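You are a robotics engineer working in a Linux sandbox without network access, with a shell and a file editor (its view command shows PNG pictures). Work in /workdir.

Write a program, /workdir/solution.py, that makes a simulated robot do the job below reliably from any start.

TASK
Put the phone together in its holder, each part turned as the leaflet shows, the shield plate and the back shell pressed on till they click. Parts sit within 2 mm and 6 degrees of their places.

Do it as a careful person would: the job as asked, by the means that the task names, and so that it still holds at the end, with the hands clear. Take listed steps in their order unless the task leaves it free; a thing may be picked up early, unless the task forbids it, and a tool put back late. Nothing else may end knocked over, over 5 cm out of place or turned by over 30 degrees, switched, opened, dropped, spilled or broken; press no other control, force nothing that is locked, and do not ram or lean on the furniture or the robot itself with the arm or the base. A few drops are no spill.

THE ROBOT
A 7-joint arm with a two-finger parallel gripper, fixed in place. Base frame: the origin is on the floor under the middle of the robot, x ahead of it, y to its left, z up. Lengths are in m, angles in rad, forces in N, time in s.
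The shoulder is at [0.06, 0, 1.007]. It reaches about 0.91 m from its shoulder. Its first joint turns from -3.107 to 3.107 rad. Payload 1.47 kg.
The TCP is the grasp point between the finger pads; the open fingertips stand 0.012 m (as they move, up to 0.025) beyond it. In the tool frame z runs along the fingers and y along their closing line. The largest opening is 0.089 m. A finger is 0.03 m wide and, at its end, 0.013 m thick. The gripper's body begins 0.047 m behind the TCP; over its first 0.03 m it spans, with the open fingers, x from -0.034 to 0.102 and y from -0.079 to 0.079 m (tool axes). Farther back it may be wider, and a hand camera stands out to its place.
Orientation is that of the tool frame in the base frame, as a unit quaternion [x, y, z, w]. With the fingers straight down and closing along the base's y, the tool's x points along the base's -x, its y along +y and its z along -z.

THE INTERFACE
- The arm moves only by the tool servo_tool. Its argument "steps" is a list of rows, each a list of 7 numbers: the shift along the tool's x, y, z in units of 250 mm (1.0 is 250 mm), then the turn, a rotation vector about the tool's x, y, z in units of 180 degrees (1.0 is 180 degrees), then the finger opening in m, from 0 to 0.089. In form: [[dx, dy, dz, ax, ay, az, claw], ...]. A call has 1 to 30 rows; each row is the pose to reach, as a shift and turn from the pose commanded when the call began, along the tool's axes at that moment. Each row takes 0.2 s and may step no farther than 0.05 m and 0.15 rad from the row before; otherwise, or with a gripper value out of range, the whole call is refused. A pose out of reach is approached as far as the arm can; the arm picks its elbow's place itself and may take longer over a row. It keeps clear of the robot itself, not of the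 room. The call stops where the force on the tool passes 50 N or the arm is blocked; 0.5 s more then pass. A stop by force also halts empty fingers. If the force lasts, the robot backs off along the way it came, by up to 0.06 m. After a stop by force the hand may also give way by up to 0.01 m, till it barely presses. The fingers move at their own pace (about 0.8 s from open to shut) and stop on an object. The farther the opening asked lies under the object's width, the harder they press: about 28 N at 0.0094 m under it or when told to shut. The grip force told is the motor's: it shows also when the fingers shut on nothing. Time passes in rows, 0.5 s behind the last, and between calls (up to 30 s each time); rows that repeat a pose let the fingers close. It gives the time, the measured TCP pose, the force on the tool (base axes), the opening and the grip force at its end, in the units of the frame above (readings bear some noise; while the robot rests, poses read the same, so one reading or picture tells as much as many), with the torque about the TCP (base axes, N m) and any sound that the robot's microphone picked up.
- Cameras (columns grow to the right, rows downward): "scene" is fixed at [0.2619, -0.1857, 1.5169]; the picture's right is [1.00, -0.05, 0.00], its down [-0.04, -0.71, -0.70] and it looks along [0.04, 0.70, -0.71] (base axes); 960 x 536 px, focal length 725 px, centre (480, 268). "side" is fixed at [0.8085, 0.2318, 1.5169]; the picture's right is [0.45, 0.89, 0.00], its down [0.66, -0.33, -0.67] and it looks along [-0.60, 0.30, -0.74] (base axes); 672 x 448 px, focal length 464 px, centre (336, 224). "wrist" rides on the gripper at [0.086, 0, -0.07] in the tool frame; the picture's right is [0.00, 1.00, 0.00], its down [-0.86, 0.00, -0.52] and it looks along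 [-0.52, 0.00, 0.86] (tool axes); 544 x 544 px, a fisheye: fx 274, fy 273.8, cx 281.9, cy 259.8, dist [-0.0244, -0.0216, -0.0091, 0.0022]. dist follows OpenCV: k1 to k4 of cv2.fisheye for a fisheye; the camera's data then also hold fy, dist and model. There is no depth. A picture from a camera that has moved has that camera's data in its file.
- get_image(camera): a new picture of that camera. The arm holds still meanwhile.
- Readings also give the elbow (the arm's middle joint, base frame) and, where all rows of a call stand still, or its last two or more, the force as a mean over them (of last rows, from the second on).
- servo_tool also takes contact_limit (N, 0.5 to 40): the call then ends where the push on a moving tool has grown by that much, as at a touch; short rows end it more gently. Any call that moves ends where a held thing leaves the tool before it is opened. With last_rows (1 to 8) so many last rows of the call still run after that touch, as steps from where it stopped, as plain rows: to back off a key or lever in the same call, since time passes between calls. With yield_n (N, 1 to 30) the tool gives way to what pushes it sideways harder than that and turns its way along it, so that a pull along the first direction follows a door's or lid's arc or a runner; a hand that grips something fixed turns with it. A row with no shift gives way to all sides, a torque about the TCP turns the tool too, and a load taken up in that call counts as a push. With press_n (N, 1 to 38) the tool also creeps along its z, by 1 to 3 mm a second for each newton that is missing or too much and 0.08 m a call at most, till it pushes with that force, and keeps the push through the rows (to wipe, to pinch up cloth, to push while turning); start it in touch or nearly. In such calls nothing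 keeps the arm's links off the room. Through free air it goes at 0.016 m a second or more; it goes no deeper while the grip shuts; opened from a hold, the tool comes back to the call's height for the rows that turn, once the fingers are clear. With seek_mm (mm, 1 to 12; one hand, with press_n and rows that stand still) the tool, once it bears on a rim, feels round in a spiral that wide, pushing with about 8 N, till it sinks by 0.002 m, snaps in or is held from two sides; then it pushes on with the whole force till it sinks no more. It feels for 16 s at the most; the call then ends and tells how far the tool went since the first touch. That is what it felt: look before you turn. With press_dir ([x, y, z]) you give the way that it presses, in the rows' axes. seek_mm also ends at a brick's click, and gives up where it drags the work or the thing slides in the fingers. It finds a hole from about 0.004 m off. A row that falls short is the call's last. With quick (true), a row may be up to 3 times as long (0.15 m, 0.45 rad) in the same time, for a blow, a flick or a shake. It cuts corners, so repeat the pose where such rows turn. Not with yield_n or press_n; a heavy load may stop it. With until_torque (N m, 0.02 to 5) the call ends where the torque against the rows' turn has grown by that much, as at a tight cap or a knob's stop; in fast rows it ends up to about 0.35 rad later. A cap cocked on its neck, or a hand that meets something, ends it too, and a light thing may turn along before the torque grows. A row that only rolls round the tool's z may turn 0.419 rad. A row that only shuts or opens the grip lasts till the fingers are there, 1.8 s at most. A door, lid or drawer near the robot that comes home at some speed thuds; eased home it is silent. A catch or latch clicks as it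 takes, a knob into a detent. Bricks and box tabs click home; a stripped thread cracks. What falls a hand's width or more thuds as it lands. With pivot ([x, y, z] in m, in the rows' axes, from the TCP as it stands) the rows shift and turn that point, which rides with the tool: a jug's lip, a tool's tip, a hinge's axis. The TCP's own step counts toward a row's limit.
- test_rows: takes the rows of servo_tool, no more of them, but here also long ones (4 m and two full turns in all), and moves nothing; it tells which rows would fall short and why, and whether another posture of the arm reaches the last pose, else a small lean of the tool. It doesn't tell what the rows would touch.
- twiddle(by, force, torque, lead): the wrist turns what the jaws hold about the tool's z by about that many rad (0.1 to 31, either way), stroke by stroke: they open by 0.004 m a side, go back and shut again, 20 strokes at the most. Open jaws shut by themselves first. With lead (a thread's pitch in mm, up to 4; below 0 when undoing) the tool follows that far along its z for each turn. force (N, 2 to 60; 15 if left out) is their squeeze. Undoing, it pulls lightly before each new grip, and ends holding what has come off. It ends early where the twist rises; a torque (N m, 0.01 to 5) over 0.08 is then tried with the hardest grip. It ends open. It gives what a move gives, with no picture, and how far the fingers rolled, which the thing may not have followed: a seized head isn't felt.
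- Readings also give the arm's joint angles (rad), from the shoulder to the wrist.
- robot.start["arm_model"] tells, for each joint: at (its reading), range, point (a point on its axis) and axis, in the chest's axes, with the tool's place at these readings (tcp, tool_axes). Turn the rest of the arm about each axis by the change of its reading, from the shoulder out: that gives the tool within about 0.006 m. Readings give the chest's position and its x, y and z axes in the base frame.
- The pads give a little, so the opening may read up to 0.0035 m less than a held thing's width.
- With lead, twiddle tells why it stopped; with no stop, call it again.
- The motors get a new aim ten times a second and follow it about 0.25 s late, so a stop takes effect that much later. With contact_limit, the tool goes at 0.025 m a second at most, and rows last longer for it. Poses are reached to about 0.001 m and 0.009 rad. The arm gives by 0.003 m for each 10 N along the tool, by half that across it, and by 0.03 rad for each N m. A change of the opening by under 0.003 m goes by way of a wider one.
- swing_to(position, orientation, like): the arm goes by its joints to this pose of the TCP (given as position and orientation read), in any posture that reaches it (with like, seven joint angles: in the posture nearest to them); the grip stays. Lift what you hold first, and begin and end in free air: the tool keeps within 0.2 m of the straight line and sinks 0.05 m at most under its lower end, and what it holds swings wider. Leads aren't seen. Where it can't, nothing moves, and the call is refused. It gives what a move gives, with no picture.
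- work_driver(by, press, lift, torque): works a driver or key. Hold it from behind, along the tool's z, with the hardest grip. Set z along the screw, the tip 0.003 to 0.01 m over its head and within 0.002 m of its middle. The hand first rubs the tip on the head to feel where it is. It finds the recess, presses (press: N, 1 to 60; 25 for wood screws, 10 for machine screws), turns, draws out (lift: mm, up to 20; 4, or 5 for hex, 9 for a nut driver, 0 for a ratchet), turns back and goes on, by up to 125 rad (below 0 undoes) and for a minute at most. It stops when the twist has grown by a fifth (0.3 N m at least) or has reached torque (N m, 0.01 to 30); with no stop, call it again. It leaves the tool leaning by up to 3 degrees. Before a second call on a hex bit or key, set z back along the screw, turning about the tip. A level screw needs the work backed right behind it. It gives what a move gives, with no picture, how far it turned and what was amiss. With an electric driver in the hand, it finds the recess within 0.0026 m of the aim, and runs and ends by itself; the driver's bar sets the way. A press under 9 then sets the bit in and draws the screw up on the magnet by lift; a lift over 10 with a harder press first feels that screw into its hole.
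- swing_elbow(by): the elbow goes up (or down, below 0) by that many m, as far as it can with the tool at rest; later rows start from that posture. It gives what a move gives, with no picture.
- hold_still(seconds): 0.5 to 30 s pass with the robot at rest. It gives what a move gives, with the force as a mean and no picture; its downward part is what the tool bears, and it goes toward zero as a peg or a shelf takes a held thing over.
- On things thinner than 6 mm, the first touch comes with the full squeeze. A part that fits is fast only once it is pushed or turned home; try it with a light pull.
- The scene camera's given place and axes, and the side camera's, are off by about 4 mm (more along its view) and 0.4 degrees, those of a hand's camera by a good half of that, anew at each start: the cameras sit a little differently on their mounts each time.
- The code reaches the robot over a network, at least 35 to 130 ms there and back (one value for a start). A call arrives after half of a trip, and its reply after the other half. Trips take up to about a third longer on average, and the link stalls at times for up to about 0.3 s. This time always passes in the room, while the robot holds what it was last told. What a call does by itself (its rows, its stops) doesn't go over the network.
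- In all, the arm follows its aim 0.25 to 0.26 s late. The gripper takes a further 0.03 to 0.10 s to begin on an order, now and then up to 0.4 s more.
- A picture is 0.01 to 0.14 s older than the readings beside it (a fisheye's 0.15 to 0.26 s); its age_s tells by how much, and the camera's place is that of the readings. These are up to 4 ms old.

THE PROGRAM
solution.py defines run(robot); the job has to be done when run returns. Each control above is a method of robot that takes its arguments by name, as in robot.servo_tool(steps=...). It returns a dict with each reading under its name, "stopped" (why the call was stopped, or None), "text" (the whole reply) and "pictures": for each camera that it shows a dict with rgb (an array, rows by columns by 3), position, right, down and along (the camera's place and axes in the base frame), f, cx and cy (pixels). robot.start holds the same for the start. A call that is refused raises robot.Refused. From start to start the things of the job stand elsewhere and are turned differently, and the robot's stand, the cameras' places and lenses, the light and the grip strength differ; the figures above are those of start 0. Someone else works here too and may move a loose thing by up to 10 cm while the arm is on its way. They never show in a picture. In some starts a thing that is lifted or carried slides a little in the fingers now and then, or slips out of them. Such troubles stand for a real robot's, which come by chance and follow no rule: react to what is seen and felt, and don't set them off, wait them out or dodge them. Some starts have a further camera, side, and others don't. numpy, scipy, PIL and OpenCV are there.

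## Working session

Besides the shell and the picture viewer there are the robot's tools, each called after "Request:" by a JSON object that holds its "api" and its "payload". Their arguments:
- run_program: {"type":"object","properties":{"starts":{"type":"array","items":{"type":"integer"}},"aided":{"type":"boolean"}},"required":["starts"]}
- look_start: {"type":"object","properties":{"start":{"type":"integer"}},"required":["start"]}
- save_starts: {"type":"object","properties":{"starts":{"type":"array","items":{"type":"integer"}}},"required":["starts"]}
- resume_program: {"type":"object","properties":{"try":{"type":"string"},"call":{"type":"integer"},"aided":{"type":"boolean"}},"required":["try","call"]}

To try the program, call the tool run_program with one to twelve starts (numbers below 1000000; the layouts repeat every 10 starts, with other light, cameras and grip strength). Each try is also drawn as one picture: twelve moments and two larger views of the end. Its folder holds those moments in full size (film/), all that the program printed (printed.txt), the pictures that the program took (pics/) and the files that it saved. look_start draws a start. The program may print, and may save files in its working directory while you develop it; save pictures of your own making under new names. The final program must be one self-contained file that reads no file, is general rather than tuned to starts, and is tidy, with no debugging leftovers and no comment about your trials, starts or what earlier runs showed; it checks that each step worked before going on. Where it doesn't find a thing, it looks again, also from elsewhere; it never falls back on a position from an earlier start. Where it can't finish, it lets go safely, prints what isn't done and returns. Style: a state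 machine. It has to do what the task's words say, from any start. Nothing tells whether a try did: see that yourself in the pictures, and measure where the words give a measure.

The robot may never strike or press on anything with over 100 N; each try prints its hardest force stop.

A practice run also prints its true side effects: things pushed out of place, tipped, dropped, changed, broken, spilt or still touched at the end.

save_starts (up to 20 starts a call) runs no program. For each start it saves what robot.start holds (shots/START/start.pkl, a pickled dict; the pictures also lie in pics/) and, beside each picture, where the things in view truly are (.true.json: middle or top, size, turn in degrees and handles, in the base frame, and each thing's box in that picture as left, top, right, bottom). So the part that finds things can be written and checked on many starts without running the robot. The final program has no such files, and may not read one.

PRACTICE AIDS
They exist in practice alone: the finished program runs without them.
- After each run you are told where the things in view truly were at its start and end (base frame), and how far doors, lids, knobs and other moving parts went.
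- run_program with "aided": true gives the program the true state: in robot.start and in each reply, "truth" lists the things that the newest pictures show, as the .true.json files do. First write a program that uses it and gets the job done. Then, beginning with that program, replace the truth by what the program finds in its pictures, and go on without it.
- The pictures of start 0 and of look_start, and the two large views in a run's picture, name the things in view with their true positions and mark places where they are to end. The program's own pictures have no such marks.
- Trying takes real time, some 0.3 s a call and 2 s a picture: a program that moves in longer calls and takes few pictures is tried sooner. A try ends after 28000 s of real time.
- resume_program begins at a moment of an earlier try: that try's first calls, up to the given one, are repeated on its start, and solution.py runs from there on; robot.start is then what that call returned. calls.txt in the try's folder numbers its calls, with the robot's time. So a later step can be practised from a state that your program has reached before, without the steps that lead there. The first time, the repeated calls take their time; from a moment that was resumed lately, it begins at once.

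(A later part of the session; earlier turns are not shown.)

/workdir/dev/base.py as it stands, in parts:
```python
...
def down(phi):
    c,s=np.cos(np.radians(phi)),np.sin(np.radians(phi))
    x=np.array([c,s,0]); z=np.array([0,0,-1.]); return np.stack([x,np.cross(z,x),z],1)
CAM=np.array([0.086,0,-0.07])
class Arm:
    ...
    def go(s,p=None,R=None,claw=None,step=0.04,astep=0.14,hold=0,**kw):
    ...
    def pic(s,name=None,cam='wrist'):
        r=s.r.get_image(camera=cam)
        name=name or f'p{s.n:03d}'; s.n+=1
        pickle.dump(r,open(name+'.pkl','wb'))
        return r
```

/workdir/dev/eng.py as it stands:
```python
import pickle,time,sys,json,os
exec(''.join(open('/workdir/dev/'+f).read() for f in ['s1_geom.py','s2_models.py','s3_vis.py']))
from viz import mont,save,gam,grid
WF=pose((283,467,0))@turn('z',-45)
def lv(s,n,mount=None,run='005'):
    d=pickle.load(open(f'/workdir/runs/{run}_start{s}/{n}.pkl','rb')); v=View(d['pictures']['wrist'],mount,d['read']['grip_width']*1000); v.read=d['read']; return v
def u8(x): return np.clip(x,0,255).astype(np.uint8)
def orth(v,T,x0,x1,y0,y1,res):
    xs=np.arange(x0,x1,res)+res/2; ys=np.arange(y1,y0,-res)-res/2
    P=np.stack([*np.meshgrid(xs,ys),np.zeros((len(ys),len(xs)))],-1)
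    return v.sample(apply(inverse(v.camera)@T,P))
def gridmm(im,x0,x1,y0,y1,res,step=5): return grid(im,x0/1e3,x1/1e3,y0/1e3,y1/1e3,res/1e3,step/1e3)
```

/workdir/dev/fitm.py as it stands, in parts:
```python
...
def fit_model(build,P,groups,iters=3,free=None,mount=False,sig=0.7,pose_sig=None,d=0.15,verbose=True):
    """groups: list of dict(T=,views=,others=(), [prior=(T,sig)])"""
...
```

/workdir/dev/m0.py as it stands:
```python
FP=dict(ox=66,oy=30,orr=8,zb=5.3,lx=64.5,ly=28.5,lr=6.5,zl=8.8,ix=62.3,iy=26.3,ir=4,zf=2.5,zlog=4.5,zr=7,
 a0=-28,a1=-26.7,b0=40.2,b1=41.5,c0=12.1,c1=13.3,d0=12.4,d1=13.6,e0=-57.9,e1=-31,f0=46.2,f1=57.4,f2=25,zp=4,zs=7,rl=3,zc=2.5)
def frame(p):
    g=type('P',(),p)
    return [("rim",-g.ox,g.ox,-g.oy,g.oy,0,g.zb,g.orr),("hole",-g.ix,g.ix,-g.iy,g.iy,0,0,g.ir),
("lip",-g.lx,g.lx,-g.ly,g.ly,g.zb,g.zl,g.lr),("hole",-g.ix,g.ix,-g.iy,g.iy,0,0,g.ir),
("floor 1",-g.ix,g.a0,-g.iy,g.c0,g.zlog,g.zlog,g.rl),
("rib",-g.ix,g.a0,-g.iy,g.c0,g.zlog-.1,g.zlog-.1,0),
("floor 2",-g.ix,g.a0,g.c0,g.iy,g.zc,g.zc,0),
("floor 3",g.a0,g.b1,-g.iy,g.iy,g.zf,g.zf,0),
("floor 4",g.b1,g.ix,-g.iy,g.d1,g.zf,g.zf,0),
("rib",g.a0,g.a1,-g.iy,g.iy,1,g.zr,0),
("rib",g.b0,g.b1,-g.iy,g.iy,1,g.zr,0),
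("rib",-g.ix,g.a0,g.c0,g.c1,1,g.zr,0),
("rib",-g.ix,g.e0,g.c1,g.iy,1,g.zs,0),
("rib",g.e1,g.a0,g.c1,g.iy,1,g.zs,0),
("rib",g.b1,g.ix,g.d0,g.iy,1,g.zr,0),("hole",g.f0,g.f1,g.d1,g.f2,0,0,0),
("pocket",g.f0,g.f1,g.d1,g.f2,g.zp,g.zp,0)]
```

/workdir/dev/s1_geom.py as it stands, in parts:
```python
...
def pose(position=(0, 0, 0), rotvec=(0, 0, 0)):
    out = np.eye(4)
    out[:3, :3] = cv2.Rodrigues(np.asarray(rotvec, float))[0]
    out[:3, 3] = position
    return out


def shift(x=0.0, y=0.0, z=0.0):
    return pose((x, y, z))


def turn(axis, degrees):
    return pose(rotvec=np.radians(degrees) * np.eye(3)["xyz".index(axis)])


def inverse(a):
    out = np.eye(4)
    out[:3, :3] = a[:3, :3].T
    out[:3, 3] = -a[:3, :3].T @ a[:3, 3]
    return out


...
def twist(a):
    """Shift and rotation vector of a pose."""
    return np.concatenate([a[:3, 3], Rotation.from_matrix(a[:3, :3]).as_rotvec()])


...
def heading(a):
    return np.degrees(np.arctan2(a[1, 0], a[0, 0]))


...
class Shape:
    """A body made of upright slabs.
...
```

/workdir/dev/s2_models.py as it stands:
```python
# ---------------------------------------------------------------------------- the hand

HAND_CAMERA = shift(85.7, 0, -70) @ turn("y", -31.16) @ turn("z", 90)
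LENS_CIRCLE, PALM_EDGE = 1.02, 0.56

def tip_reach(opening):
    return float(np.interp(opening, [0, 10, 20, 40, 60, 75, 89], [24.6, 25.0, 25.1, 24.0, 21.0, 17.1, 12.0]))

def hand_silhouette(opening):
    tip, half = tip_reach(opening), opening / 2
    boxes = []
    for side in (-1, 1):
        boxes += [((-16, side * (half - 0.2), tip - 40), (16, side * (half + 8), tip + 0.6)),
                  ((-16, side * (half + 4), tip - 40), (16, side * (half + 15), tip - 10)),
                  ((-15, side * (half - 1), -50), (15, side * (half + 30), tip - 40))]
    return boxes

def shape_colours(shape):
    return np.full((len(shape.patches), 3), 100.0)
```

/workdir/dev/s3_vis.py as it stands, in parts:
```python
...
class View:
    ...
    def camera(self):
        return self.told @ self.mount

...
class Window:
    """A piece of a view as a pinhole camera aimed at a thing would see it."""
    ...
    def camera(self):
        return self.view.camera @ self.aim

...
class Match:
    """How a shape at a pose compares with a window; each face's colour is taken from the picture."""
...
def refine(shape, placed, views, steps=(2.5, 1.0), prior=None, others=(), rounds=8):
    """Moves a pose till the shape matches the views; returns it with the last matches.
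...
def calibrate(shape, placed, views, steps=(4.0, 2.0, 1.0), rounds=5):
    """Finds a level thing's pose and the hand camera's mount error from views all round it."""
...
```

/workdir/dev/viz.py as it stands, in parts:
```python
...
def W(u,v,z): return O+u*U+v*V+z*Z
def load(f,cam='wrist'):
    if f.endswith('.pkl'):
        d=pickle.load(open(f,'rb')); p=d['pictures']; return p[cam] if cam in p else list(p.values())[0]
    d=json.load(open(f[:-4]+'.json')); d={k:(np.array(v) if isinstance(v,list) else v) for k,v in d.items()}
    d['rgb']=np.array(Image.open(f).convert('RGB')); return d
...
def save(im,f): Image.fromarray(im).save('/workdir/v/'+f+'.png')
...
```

```bash
cd /workdir
cd dev; cat > ex7.py <<'EOF'
def run(robot):
    a=Arm(robot)
    def view(name,u,v,z,phi,t=0):
        R=down(phi)@Rot.from_rotvec([0,np.radians(t),0]).as_matrix()
        p=W(u,v,z)-R@CAM
        r=a.go(p,R,hold=6); g=a.pic(name); g['read']=r; pickle.dump(g,open(name+'.pkl','wb'))
    view('o0',0,-0.03,1.08,135,20)
    view('c0',-0.05,0,0.89,135)
    view('c1',0,-0.01,0.89,210)
    view('c2',0,-0.09,0.86,210,-20)
    view('c3',0,0.0,0.92,130,30)
    view('c4',0,0.01,0.89,45)
    view('c5',0.05,0,0.89,-30)
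    view('c6',0.0,0.07,0.89,45)
    view('a0',-0.21,-0.03,0.95,45,15)
    view('a1',-0.24,0.05,0.85,45)
    view('a2',-0.21,-0.01,0.85,45)
    view('a3',-0.21,0.11,0.85,45)
    view('a8',-0.19,-0.07,0.85,45)
    view('a9',-0.11,-0.05,0.87,-30)
    view('a10',-0.11,0.02,0.87,-30)
    view('a0b',-0.21,-0.03,0.95,45,15)
    view('a4',-0.32,0.02,0.85,135)
    view('a11',-0.31,-0.06,0.85,135)
    view('a12',-0.35,-0.03,0.81,135,-25)
    view('a13',-0.26,-0.09,0.85,135)
    view('a5',-0.21,-0.06,0.85,225)
    view('a6',-0.21,-0.16,0.85,225)
    view('a7',-0.19,-0.20,0.81,225,-25)
    view('b0',0.2,-0.03,0.95,135,15)
    view('b1',0.15,0.06,0.87,135)
    view('b2',0.15,-0.04,0.87,135)
    view('b3',0.17,-0.12,0.87,135)
    view('b4',0.10,-0.03,0.87,135)
    view('b6',0.2,-0.15,0.87,190)
    view('b7',0.2,-0.05,0.87,190)
    view('b5',0.2,0.08,0.87,45)
    view('b8',0.2,0.0,0.87,45)
    view('b9',0.30,-0.08,0.87,-30)
    view('b10',0.30,0.03,0.87,-30)
    view('b11',0.37,-0.03,0.81,-45,-25)
EOF
cd ..; cat dev/base.py dev/ex7.py > solution.py
```

```text
(no output)
```

Request:
{"api": "run_program", "payload": {"starts": [1,5,7], "aided": true}}

```text
start 1: the program ran to its end; ended at 114 s after 70 calls; force stops 0; side effects: none; picture: runs/008_start1/film.png
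truly, at the start (base frame, m): logic board middle [0.132, 0.666, 0.755], turned -43.0 degrees; camera block middle [0.123, 0.597, 0.748], turned -43.0 degrees; port board middle [0.082, 0.62, 0.755], turned -45.0 degrees; coin motor middle [0.083, 0.562, 0.747], turned -69.0 degrees; small loudspeaker middle [0.143, 0.56, 0.755], turned -45.0 degrees; pouch cell middle [0.337, 0.235, 0.756], turned -44.0 degrees; sim carrier middle [0.106, 0.509, 0.751], turned -37.0 degrees; shield plate middle [0.411, 0.298, 0.755], turned -56.0 degrees; back shell middle [0.471, 0.366, 0.756], turned -45.0 degrees; empty phone frame middle [0.283, 0.467, 0.772], turned -45.0 degrees; leaflet middle [0.457, 0.656, 0.873], turned -47.0 degrees
truly, at the end (base frame, m): logic board middle [0.132, 0.666, 0.755], turned -43.0 degrees; camera block middle [0.096, 0.583, 0.748], turned -44.0 degrees; port board middle [0.082, 0.62, 0.755], turned -45.0 degrees; coin motor middle [0.083, 0.562, 0.747], turned -69.0 degrees; small loudspeaker middle [0.143, 0.56, 0.755], turned -45.0 degrees; pouch cell middle [0.337, 0.235, 0.756], turned -44.0 degrees; sim carrier middle [0.106, 0.509, 0.751], turned -37.0 degrees; shield plate middle [0.411, 0.298, 0.755], turned -56.0 degrees; back shell middle [0.471, 0.366, 0.756], turned -45.0 degrees; empty phone frame middle [0.283, 0.467, 0.772], turned -45.0 degrees; swollen battery middle [0.739, 0.06, 0.745], turned -37.0 degrees; yellow scrap tray middle [0.806, 0.156, 0.757], turned -45.0 degrees; leaflet middle [0.457, 0.656, 0.873], turned -47.0 degrees; sticky notes middle [0.756, 0.516, 0.745], turned -28.0 degrees

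start 5: the program ran to its end; ended at 110 s after 70 calls; force stops 0; side effects: none; picture: runs/008_start5/film.png
truly, at the start (base frame, m): logic board middle [0.144, 0.661, 0.754], turned -44.0 degrees; camera block middle [0.175, 0.59, 0.748], turned -39.0 degrees; port board middle [0.081, 0.618, 0.755], turned -40.0 degrees; small loudspeaker middle [0.133, 0.57, 0.751], turned -45.0 degrees; pouch cell middle [0.341, 0.236, 0.756], turned -45.0 degrees; sim carrier middle [0.095, 0.512, 0.755], turned -45.0 degrees; shield plate middle [0.402, 0.294, 0.755], turned -42.0 degrees; back shell middle [0.469, 0.37, 0.756], turned -46.0 degrees; empty phone frame middle [0.283, 0.467, 0.772], turned -45.0 degrees
truly, at the end (base frame, m): logic board middle [0.144, 0.661, 0.754], turned -44.0 degrees; port board middle [0.081, 0.618, 0.755], turned -40.0 degrees; pouch cell middle [0.341, 0.236, 0.756], turned -45.0 degrees; sim carrier middle [0.095, 0.512, 0.755], turned -45.0 degrees; shield plate middle [0.402, 0.294, 0.755], turned -42.0 degrees; back shell middle [0.469, 0.37, 0.756], turned -46.0 degrees; empty phone frame middle [0.283, 0.467, 0.772], turned -45.0 degrees; swollen battery middle [0.739, 0.06, 0.745], turned -37.0 degrees; yellow scrap tray middle [0.806, 0.156, 0.757], turned -45.0 degrees; leaflet middle [0.487, 0.664, 0.873], turned -37.0 degrees; sticky notes middle [0.756, 0.516, 0.745], turned -28.0 degrees

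start 7: the program ran to its end; ended at 114 s after 70 calls; force stops 0; side effects: none; picture: runs/008_start7/film.png
truly, at the start (base frame, m): logic board middle [0.125, 0.664, 0.755], turned -39.0 degrees; camera block middle [0.161, 0.627, 0.748], turned -42.0 degrees; port board middle [0.082, 0.62, 0.755], turned -45.0 degrees; coin motor middle [0.046, 0.575, 0.747], turned -52.0 degrees; small loudspeaker middle [0.144, 0.56, 0.755], turned -41.0 degrees; pouch cell middle [0.341, 0.236, 0.756], turned -45.0 degrees; sim carrier middle [0.078, 0.553, 0.746], turned -63.0 degrees; shield plate middle [0.401, 0.299, 0.755], turned -38.0 degrees; back shell middle [0.471, 0.366, 0.756], turned -45.0 degrees; empty phone frame middle [0.283, 0.467, 0.772], turned -45.0 degrees; leaflet middle [0.417, 0.695, 0.873], turned -52.0 degrees
truly, at the end (base frame, m): logic board middle [0.125, 0.664, 0.755], turned -39.0 degrees; camera block middle [0.161, 0.627, 0.748], turned -42.0 degrees; port board middle [0.082, 0.62, 0.755], turned -45.0 degrees; small loudspeaker middle [0.144, 0.56, 0.755], turned -41.0 degrees; pouch cell middle [0.341, 0.236, 0.756], turned -45.0 degrees; sim carrier middle [0.078, 0.553, 0.746], turned -63.0 degrees; shield plate middle [0.401, 0.299, 0.755], turned -38.0 degrees; back shell middle [0.471, 0.366, 0.756], turned -45.0 degrees; empty phone frame middle [0.283, 0.467, 0.772], turned -45.0 degrees; yellow scrap tray middle [0.806, 0.156, 0.757], turned -45.0 degrees; sticky notes middle [0.756, 0.516, 0.745], turned -28.0 degrees; leaflet middle [0.417, 0.695, 0.873], turned -52.0 degrees
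```

```bash
cd /workdir/dev; cat > t4b.py <<'EOF'
from fitm import *
from m0 import *
P=pickle.load(open('frameP.pkl','rb')); sh=Shape(frame(P)); out={}
np.set_printoptions(precision=2)
for s in (1,5,7):
    vs=[lv(s,f'c{i}',None,'008') for i in range(7)]
    T,M,ms=calibrate(sh,WF@shift(z=768),vs,steps=(4,2,1,1))
    print(s,twist(inverse(WF)@T)*[1,1,1,1e3,1e3,1e3],twist(M)*[1,1,1,1e3,1e3,1e3],np.array([round(m.unexplained/m.detail,2) for m in ms]))
    for v in vs:
        T2,_=refine(sh,T,[v],steps=(1,),prior=(T,[5,5,5,1e-4,1e-4,1])); print('   ',(twist(inverse(T)@T2)*[1,1,1,1e3,1e3,1e3])[[0,1,2,5]],end='')
    print()
    out[s]=T,M
pickle.dump(out,open('cal8.pkl','wb'))
T,M=out[1]
def o(n,u,v,z,hx,hy,res=0.08,s=1,yaw=0,step=5):
    b=(-hx,hx,-hy,hy,res); return gridmm(gam(u8(orth(lv(s,n,out[s][1],'008'),WF@shift(u,v,z)@turn('z',yaw),*b)[0]),0.7),*b,step)
save(np.vstack([np.hstack([o('a1',-247.5,34,756,22,22),o('a2',-250,-34,755.5,14,22),o('a2',-165,-33,757,14,22),o('a8',-165,-101,755.5,14,22,s=5)]),
 np.hstack([o('a2',-205,-21,751,22,12,yaw=2),o('a8',-208.5,-74,749,14,12),o('a6',-208.5,-74,749,14,12),o('a7',-165,-101,755.5,14,12,s=5)])]),'a')
EOF
export OMP_NUM_THREADS=1 OPENBLAS_NUM_THREADS=1; python3 t4b.py
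```

```text
1 [ -0.02  -0.13 768.71   0.25   0.39   0.91] [ 1.98  0.92 -1.46  0.64  0.54  1.33] [0.42 0.41 0.46 0.38 0.43 0.48 0.51]
    [ 0.02 -0.03 -0.03 -0.91]    [-0.01  0.03 -0.08  0.51]    [-0.13 -0.09  0.28 -0.34]    [ 0.04 -0.08  0.08  0.85]    [-0.06  0.1  -0.06  0.48]    [ 0.02 -0.08 -0.15 -0.1 ]    [ 0.09 -0.04 -0.05  0.43]
5 [ -0.19  -0.52 768.75  -0.08   1.29   1.31] [-1.76 -1.02 -1.19  1.97  0.76 -1.08] [0.46 0.44 0.43 0.36 0.45 0.48 0.52]
    [ 0.19  0.18  0.1  -0.9 ]    [-0.04 -0.07 -0.08 -0.02]    [ 0.01 -0.1   0.03 -1.68]    [-0.03 -0.1  -0.03  0.  ]    [-0.   -0.03 -0.07  0.77]    [-0.07  0.07  0.08  0.47]    [-0.01  0.13  0.16  0.64]
7 [  0.21  -0.12 768.8    0.31   0.01   0.93] [-1.34 -0.05 -3.96  3.63  1.54 -4.3 ] [0.41 0.45 0.46 0.36 0.44 0.51 0.47]
    [-0.08 -0.01  0.14 -0.48]    [-0.    0.12 -0.08  0.47]    [ 0.01 -0.47  0.39 -0.43]    [-0.02 -0.09  0.08  0.71]    [-0.11  0.    0.06  0.95]    [ 0.12 -0.1  -0.17  0.05]    [ 0.09 -0.03 -0.09 -0.18]
```

View /workdir/v/a.png

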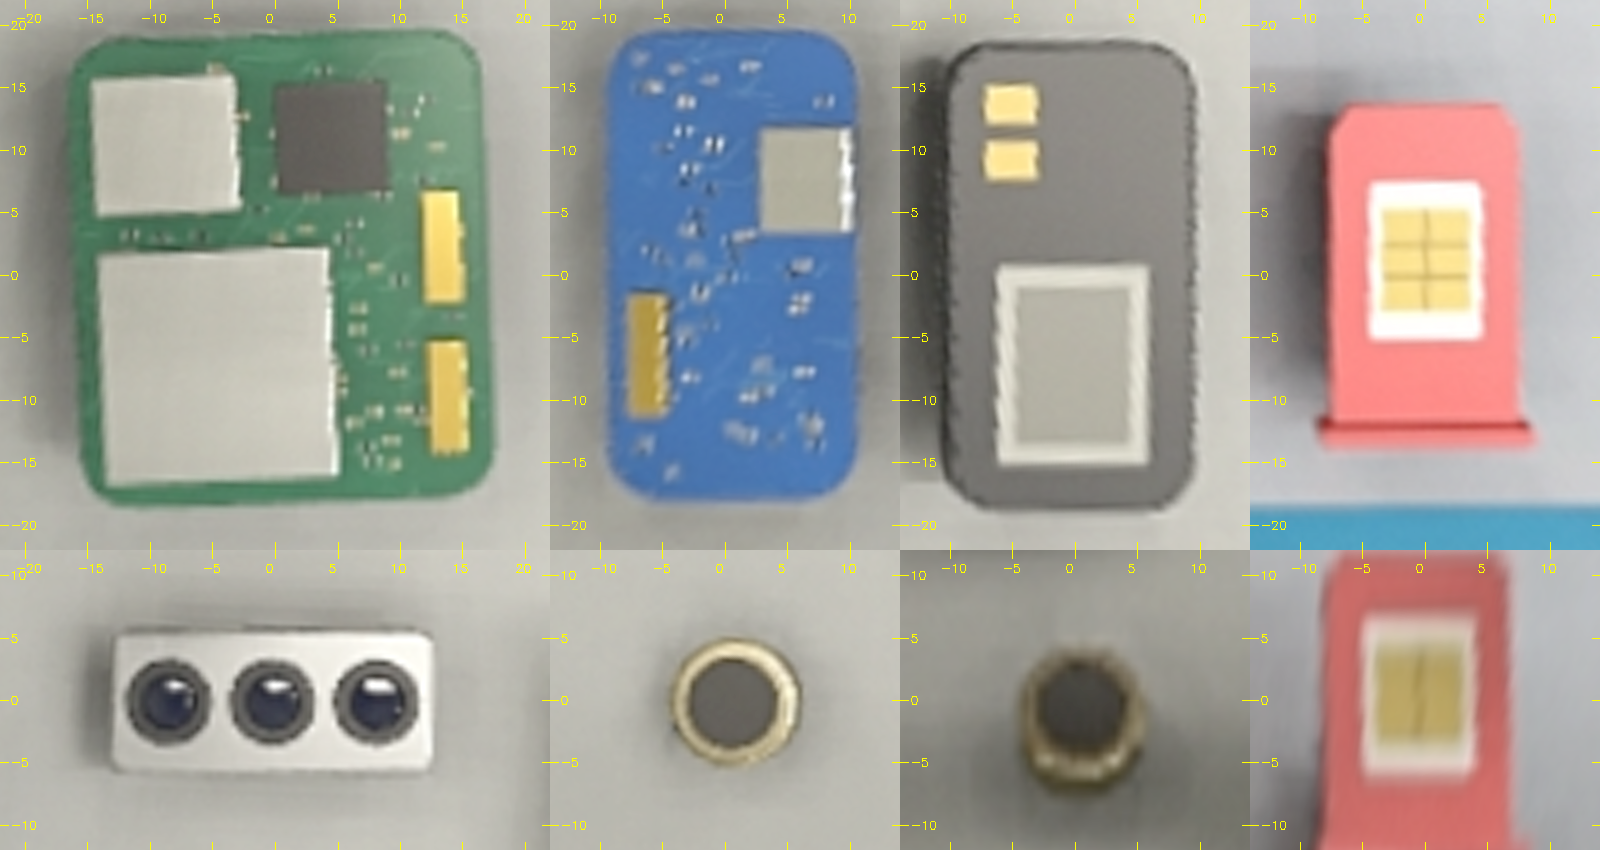

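```bash
cd /workdir/dev; cat > t6.py <<'EOF'
from fitm import *
out=pickle.load(open('cal8.pkl','rb'))
def o(n,u,v,z,hx,hy,res=0.16,s=7,yaw=0,step=10,rx=0):
    b=(-hx,hx,-hy,hy,res); return gridmm(gam(u8(orth(lv(s,n,out[s][1],'008'),WF@shift(u,v,z)@turn('z',yaw)@turn('x',rx),*b)[0]),0.7),*b,step)
A=np.hstack([o('b8',204,61.5,758,72,36),o('b2',202,-35,755,72,36,yaw=7)])
B=np.hstack([o('b3',204,-122,758,36,32),cv2.resize(gam(u8(lv(7,'b11',None,'008').rgb[215:348,50:500]),0.6)[::-1,::-1],(1350,400),interpolation=cv2.INTER_CUBIC)])
C=cv2.resize(gam(u8(lv(7,'a7',None,'008').rgb[225:335,120:480]),0.7)[::-1,::-1],(1800,550),interpolation=cv2.INTER_CUBIC)
save(np.vstack([A,B,C]),'a')
EOF
export OMP_NUM_THREADS=1 OPENBLAS_NUM_THREADS=1; python3 t6.py
```

```text
(no output)
```

View /workdir/v/a.png

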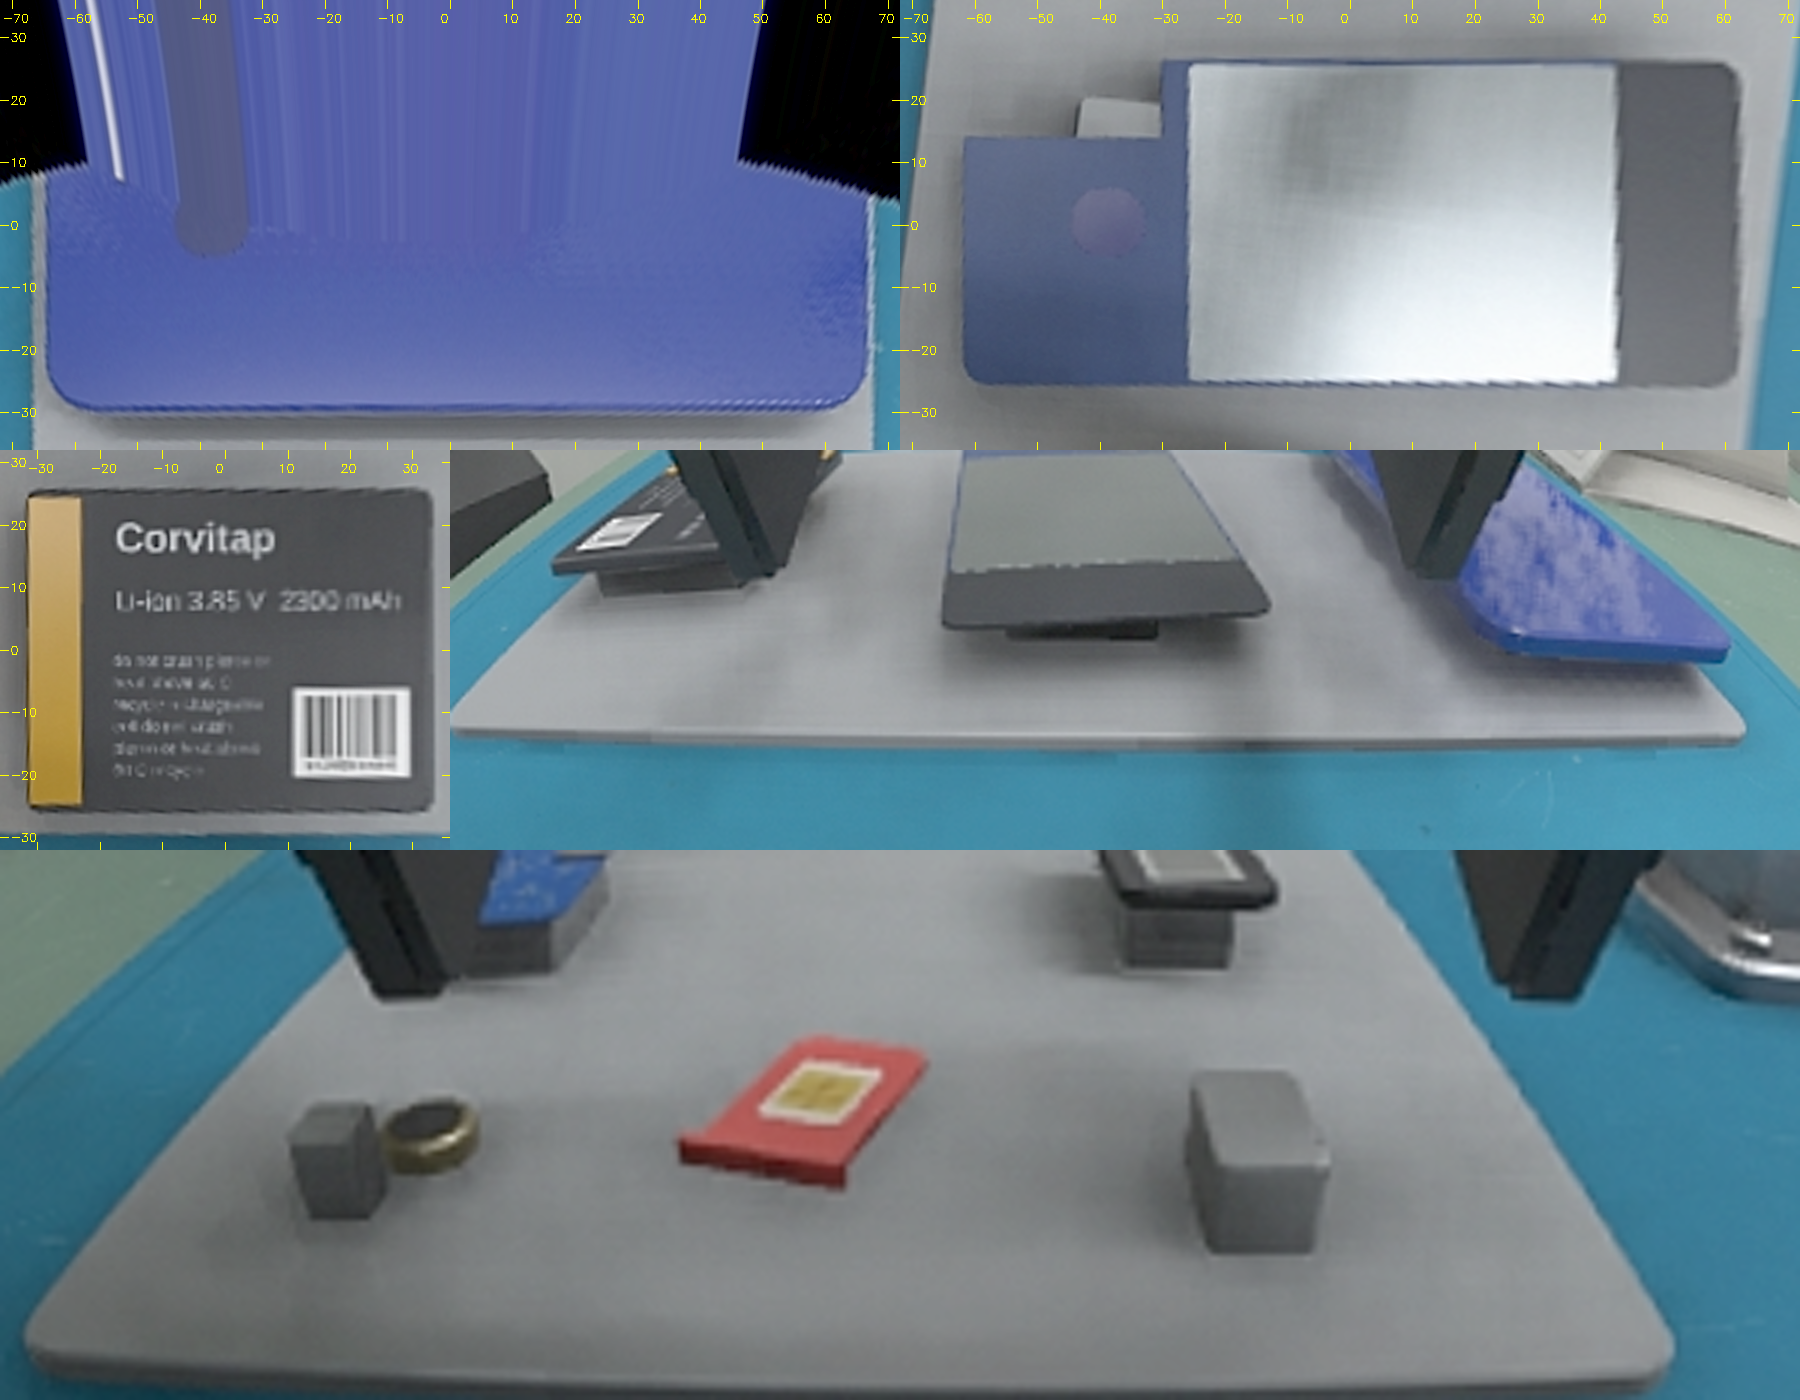

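```bash
cd /workdir/dev; cat >> m0.py <<'EOF'
def G(p): return type('P',(),p)
def disc(m,x,y,r,z0,z1): return (m,x-r,x+r,y-r,y+r,z0,z1,r)
PP={}; PB={}
PP['logic']=dict(hx=16.75,hy=18.9,r=4,t=1.4,a0=-14.5,a1=4,a2=-17,a3=1.3,ah=2.6,b0=-15,b1=-3.4,b2=4.5,b3=15.4,c0=-.5,c1=8.7,c2=6,c3=15,ch=2.2,g0=11.3,g1=14.7,g2=-3.2,g3=5.8,g4=-15.2,g5=-6.3,gh=2.3)
def f(p):
    g=G(p); return [("green",-g.hx,g.hx,-g.hy,g.hy,0,g.t,g.r),("steel",g.a0,g.a1,g.a2,g.a3,g.t,g.ah,0),("steel",g.b0,g.b1,g.b2,g.b3,g.t,g.ah,0),("black",g.c0,g.c1,g.c2,g.c3,g.t,g.ch,0),("gold",g.g0,g.g1,g.g2,g.g3,g.t,g.gh,0),("gold",g.g0,g.g1,g.g4,g.g5,g.t,g.gh,0)]
PB['logic']=f
PP['port']=dict(hx=10,hy=18.8,r=4,t=1.2,a0=2.3,a1=9.7,a2=2.5,a3=11,ah=2,g0=-8.3,g1=-5,g2=-12.2,g3=-2.2,gh=1.9)
def f(p):
    g=G(p); return [("blue",-g.hx,g.hx,-g.hy,g.hy,0,g.t,g.r),("steel",g.a0,g.a1,g.a2,g.a3,g.t,g.ah,0),("gold",g.g0,g.g1,g.g2,g.g3,g.t,g.gh,0)]
PB['port']=f
PP['speaker']=dict(hx=10,hy=18.8,r=4,t=3,a0=-5.8,a1=6.2,a2=-15.1,a3=.8,w=1.6,g0=-6.8,g1=-2.6,g2=12,g3=15.2,g4=7.6,g5=10.7)
def f(p):
    g=G(p); return [("black",-g.hx,g.hx,-g.hy,g.hy,0,g.t,g.r),("silver",g.a0,g.a1,g.a2,g.a3,g.t+.02,g.t+.02,0),("mesh",g.a0+g.w,g.a1-g.w,g.a2+g.w,g.a3-g.w,g.t+.04,g.t+.04,0),("gold",g.g0,g.g1,g.g2,g.g3,g.t+.02,g.t+.02,0),("gold",g.g0,g.g1,g.g4,g.g5,g.t+.02,g.t+.02,0)]
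PB['speaker']=f
PP['camera']=dict(hx=12.9,hy=5.8,r=.8,t=5.2,d=8.3,lr=3.4,lh=5.9,gr=2.3)
def f(p):
    g=G(p); return [("steel",-g.hx,g.hx,-g.hy,g.hy,0,g.t,g.r)]+[disc("black",x,0,g.lr,g.t,g.lh) for x in (-g.d,0,g.d)]+[disc("glass",x,0,g.gr,g.lh+.02,g.lh+.02) for x in (-g.d,0,g.d)]
PB['camera']=f
PP['motor']=dict(r=5,t=3.4,q=3.6,h=3.7)
def f(p):
    g=G(p); return [disc("brass",0,0,g.r,0,g.t),disc("black",0,0,g.q,g.h,g.h)]
PB['motor']=f
PP['sim']=dict(hx=7.55,hy=13.65,r=2,z0=.85,z1=2.15,w=8.7,n=-12.2,t=3,cx=4.5,c0=-5.1,c1=7.3,gx=3.5,g0=-2.9,g1=5.2)
def f(p):
    g=G(p); return [("red",-g.hx,g.hx,-g.hy+.1,g.hy,g.z0,g.z1,g.r),("red",-g.w,g.w,-g.hy,g.n,0,g.t,0),("white",-g.cx,g.cx,g.c0,g.c1,g.z1+.02,g.z1+.02,0),("gold",-g.gx,g.gx,g.g0,g.g1,g.z1+.04,g.z1+.04,0)]
PB['sim']=f
PP['cell']=dict(hx=32.5,hy=25.9,r=2,t=4,a0=-32.2,a1=-24,ay=24.7,b0=10.3,b1=29,b2=-20.2,b3=-6,c0=12,c1=27,c2=-17.8,c3=-7.3)
def f(p):
    g=G(p); return [("black",-g.hx,g.hx,-g.hy,g.hy,0,g.t,g.r),("yellow",g.a0,g.a1,-g.ay,g.ay,g.t+.02,g.t+.02,0),("white",g.b0,g.b1,g.b2,g.b3,g.t+.02,g.t+.02,0),("mesh",g.c0,g.c1,g.c2,g.c3,g.t+.04,g.t+.04,0)]
PB['cell']=f
PP['shield']=dict(hx=62,hy=26,r=4,t=1,nx=-30,ny=14,s0=-26,s1=42.5,sy=25.3,dx=-38.7,dr=5.7)
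def f(p):
    g=G(p); return [("slate",-g.hx,-20,-g.hy,g.ny,0,g.t,g.r),("slate",-g.hx,-20,0,g.ny,0,g.t,0),("slate",g.nx,g.s1,-g.hy,g.hy,0,g.t,0),("black",30,g.hx,-g.hy,g.hy,0,g.t-.02,g.r),("steel",g.s0,g.s1,-g.sy,g.sy,g.t+.02,g.t+.02,0),disc("violet",g.dx,0,g.dr,g.t+.02,g.t+.02)]
PB['shield']=f
PP['shell']=dict(hx=66,hy=30,r=8,t=4,w0=-58.5,w1=-30.5,w2=13,w3=26,wr=5.5,wh=4.3,fx=-53,fy=8,fr=2,dx=-38.7,dr=5.7)
def f(p):
    g=G(p); return [("navy",-g.hx,g.hx,-g.hy,g.hy,0,g.t,g.r),("black",g.w0,g.w1,g.w2,g.w3,g.t,g.wh,g.wr),disc("white",g.fx,g.fy,g.fr,g.t+.02,g.t+.02),disc("violet",g.dx,0,g.dr,g.t+.02,g.t+.02)]
PB['shell']=f
NAMES={'logic':'logic board','camera':'camera block','port':'port board','motor':'coin motor','speaker':'small loudspeaker','cell':'pouch cell','sim':'sim carrier','shield':'shield plate','shell':'back shell'}
EOF
cat > t7.py <<'EOF'
from fitm import *
from m0 import *
cv2.setNumThreads(1)
out=pickle.load(open('cal8.pkl','rb')); np.set_printoptions(precision=2)
for name in sys.argv[1:]:
    sh=Shape(PB[name](PP[name])); Gs=[]
    for s in (1,5,7):
        tr=[t for f in ('scene','wrist','side') for t in json.load(open(f'../shots/{s}/pics/000_{f}.true.json'))['things'] if t['name']==NAMES[name]]
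        if name=='motor' and s==5: tr=[dict(centre=[.077,.559,.747],yaw=0,tilt=0)]
        if not tr or tr[0]['tilt']>3 or (name,s)==('camera',1): continue
        t=tr[0]; T=pose(np.array(t['centre'])*1e3)@turn('z',t['yaw'])@shift(z=-sh.size[2]/2)
        ns=[f'b{i}' for i in range(1,12)] if name in('cell','shield','shell') else [f'a{i}' for i in range(1,14)]
        vs=[lv(s,n,out[s][1],'008') for n in ns]
        vs=[v for v in vs if (inverse(v.camera)@T)[2,3]>40 and Match(Window(v,sh,T,3),sh,T).visible>(0.9 if ns[0][0]=='a' else 0.65) and np.linalg.norm(v.camera[:3,3]-T[:3,3])<185]
        if name=='motor' and s==7: vs=[v for v in vs if (inverse(WF)@v.camera)[0,3]>-230]
        T,ms=refine(sh,T,vs); print(name,s,len(vs),twist(inverse(WF)@T)*[1,1,1,57.3,57.3,57.3],np.array([m.unexplained/m.detail for m in ms]))
        T=pose(T[:3,3])@turn('z',heading(T)) if (name,s)!=('sim',7) else T
        Gs.append(dict(T=T,views=vs[:7] if ns[0][0]=='b' else vs,prior=(T,[5,5,5,.005,.005,.3] if name!='sim' else [5,5,5,.05,.005,.3])))
    P=fit_model(PB[name],PP[name],Gs,iters=4,verbose=False,sig=0.4)
    for g in Gs: print('   ',twist(inverse(WF)@g['T'])*[1,1,1,57.3,57.3,57.3])
    pickle.dump((P,[g['T'] for g in Gs]),open(f'P_{name}.pkl','wb')); sys.stdout.flush()
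EOF
export OMP_NUM_THREADS=1 OPENBLAS_NUM_THREADS=1; (python3 t7.py logic port speaker camera motor sim > o1.txt 2>&1 &  python3 t7.py cell shield shell > o2.txt 2>&1; wait); cat o1.txt o2.txt
```

```text
Still running in the background as job /tmp/bash_jobs.1000/10dbba85e56a (pid 1919).
```

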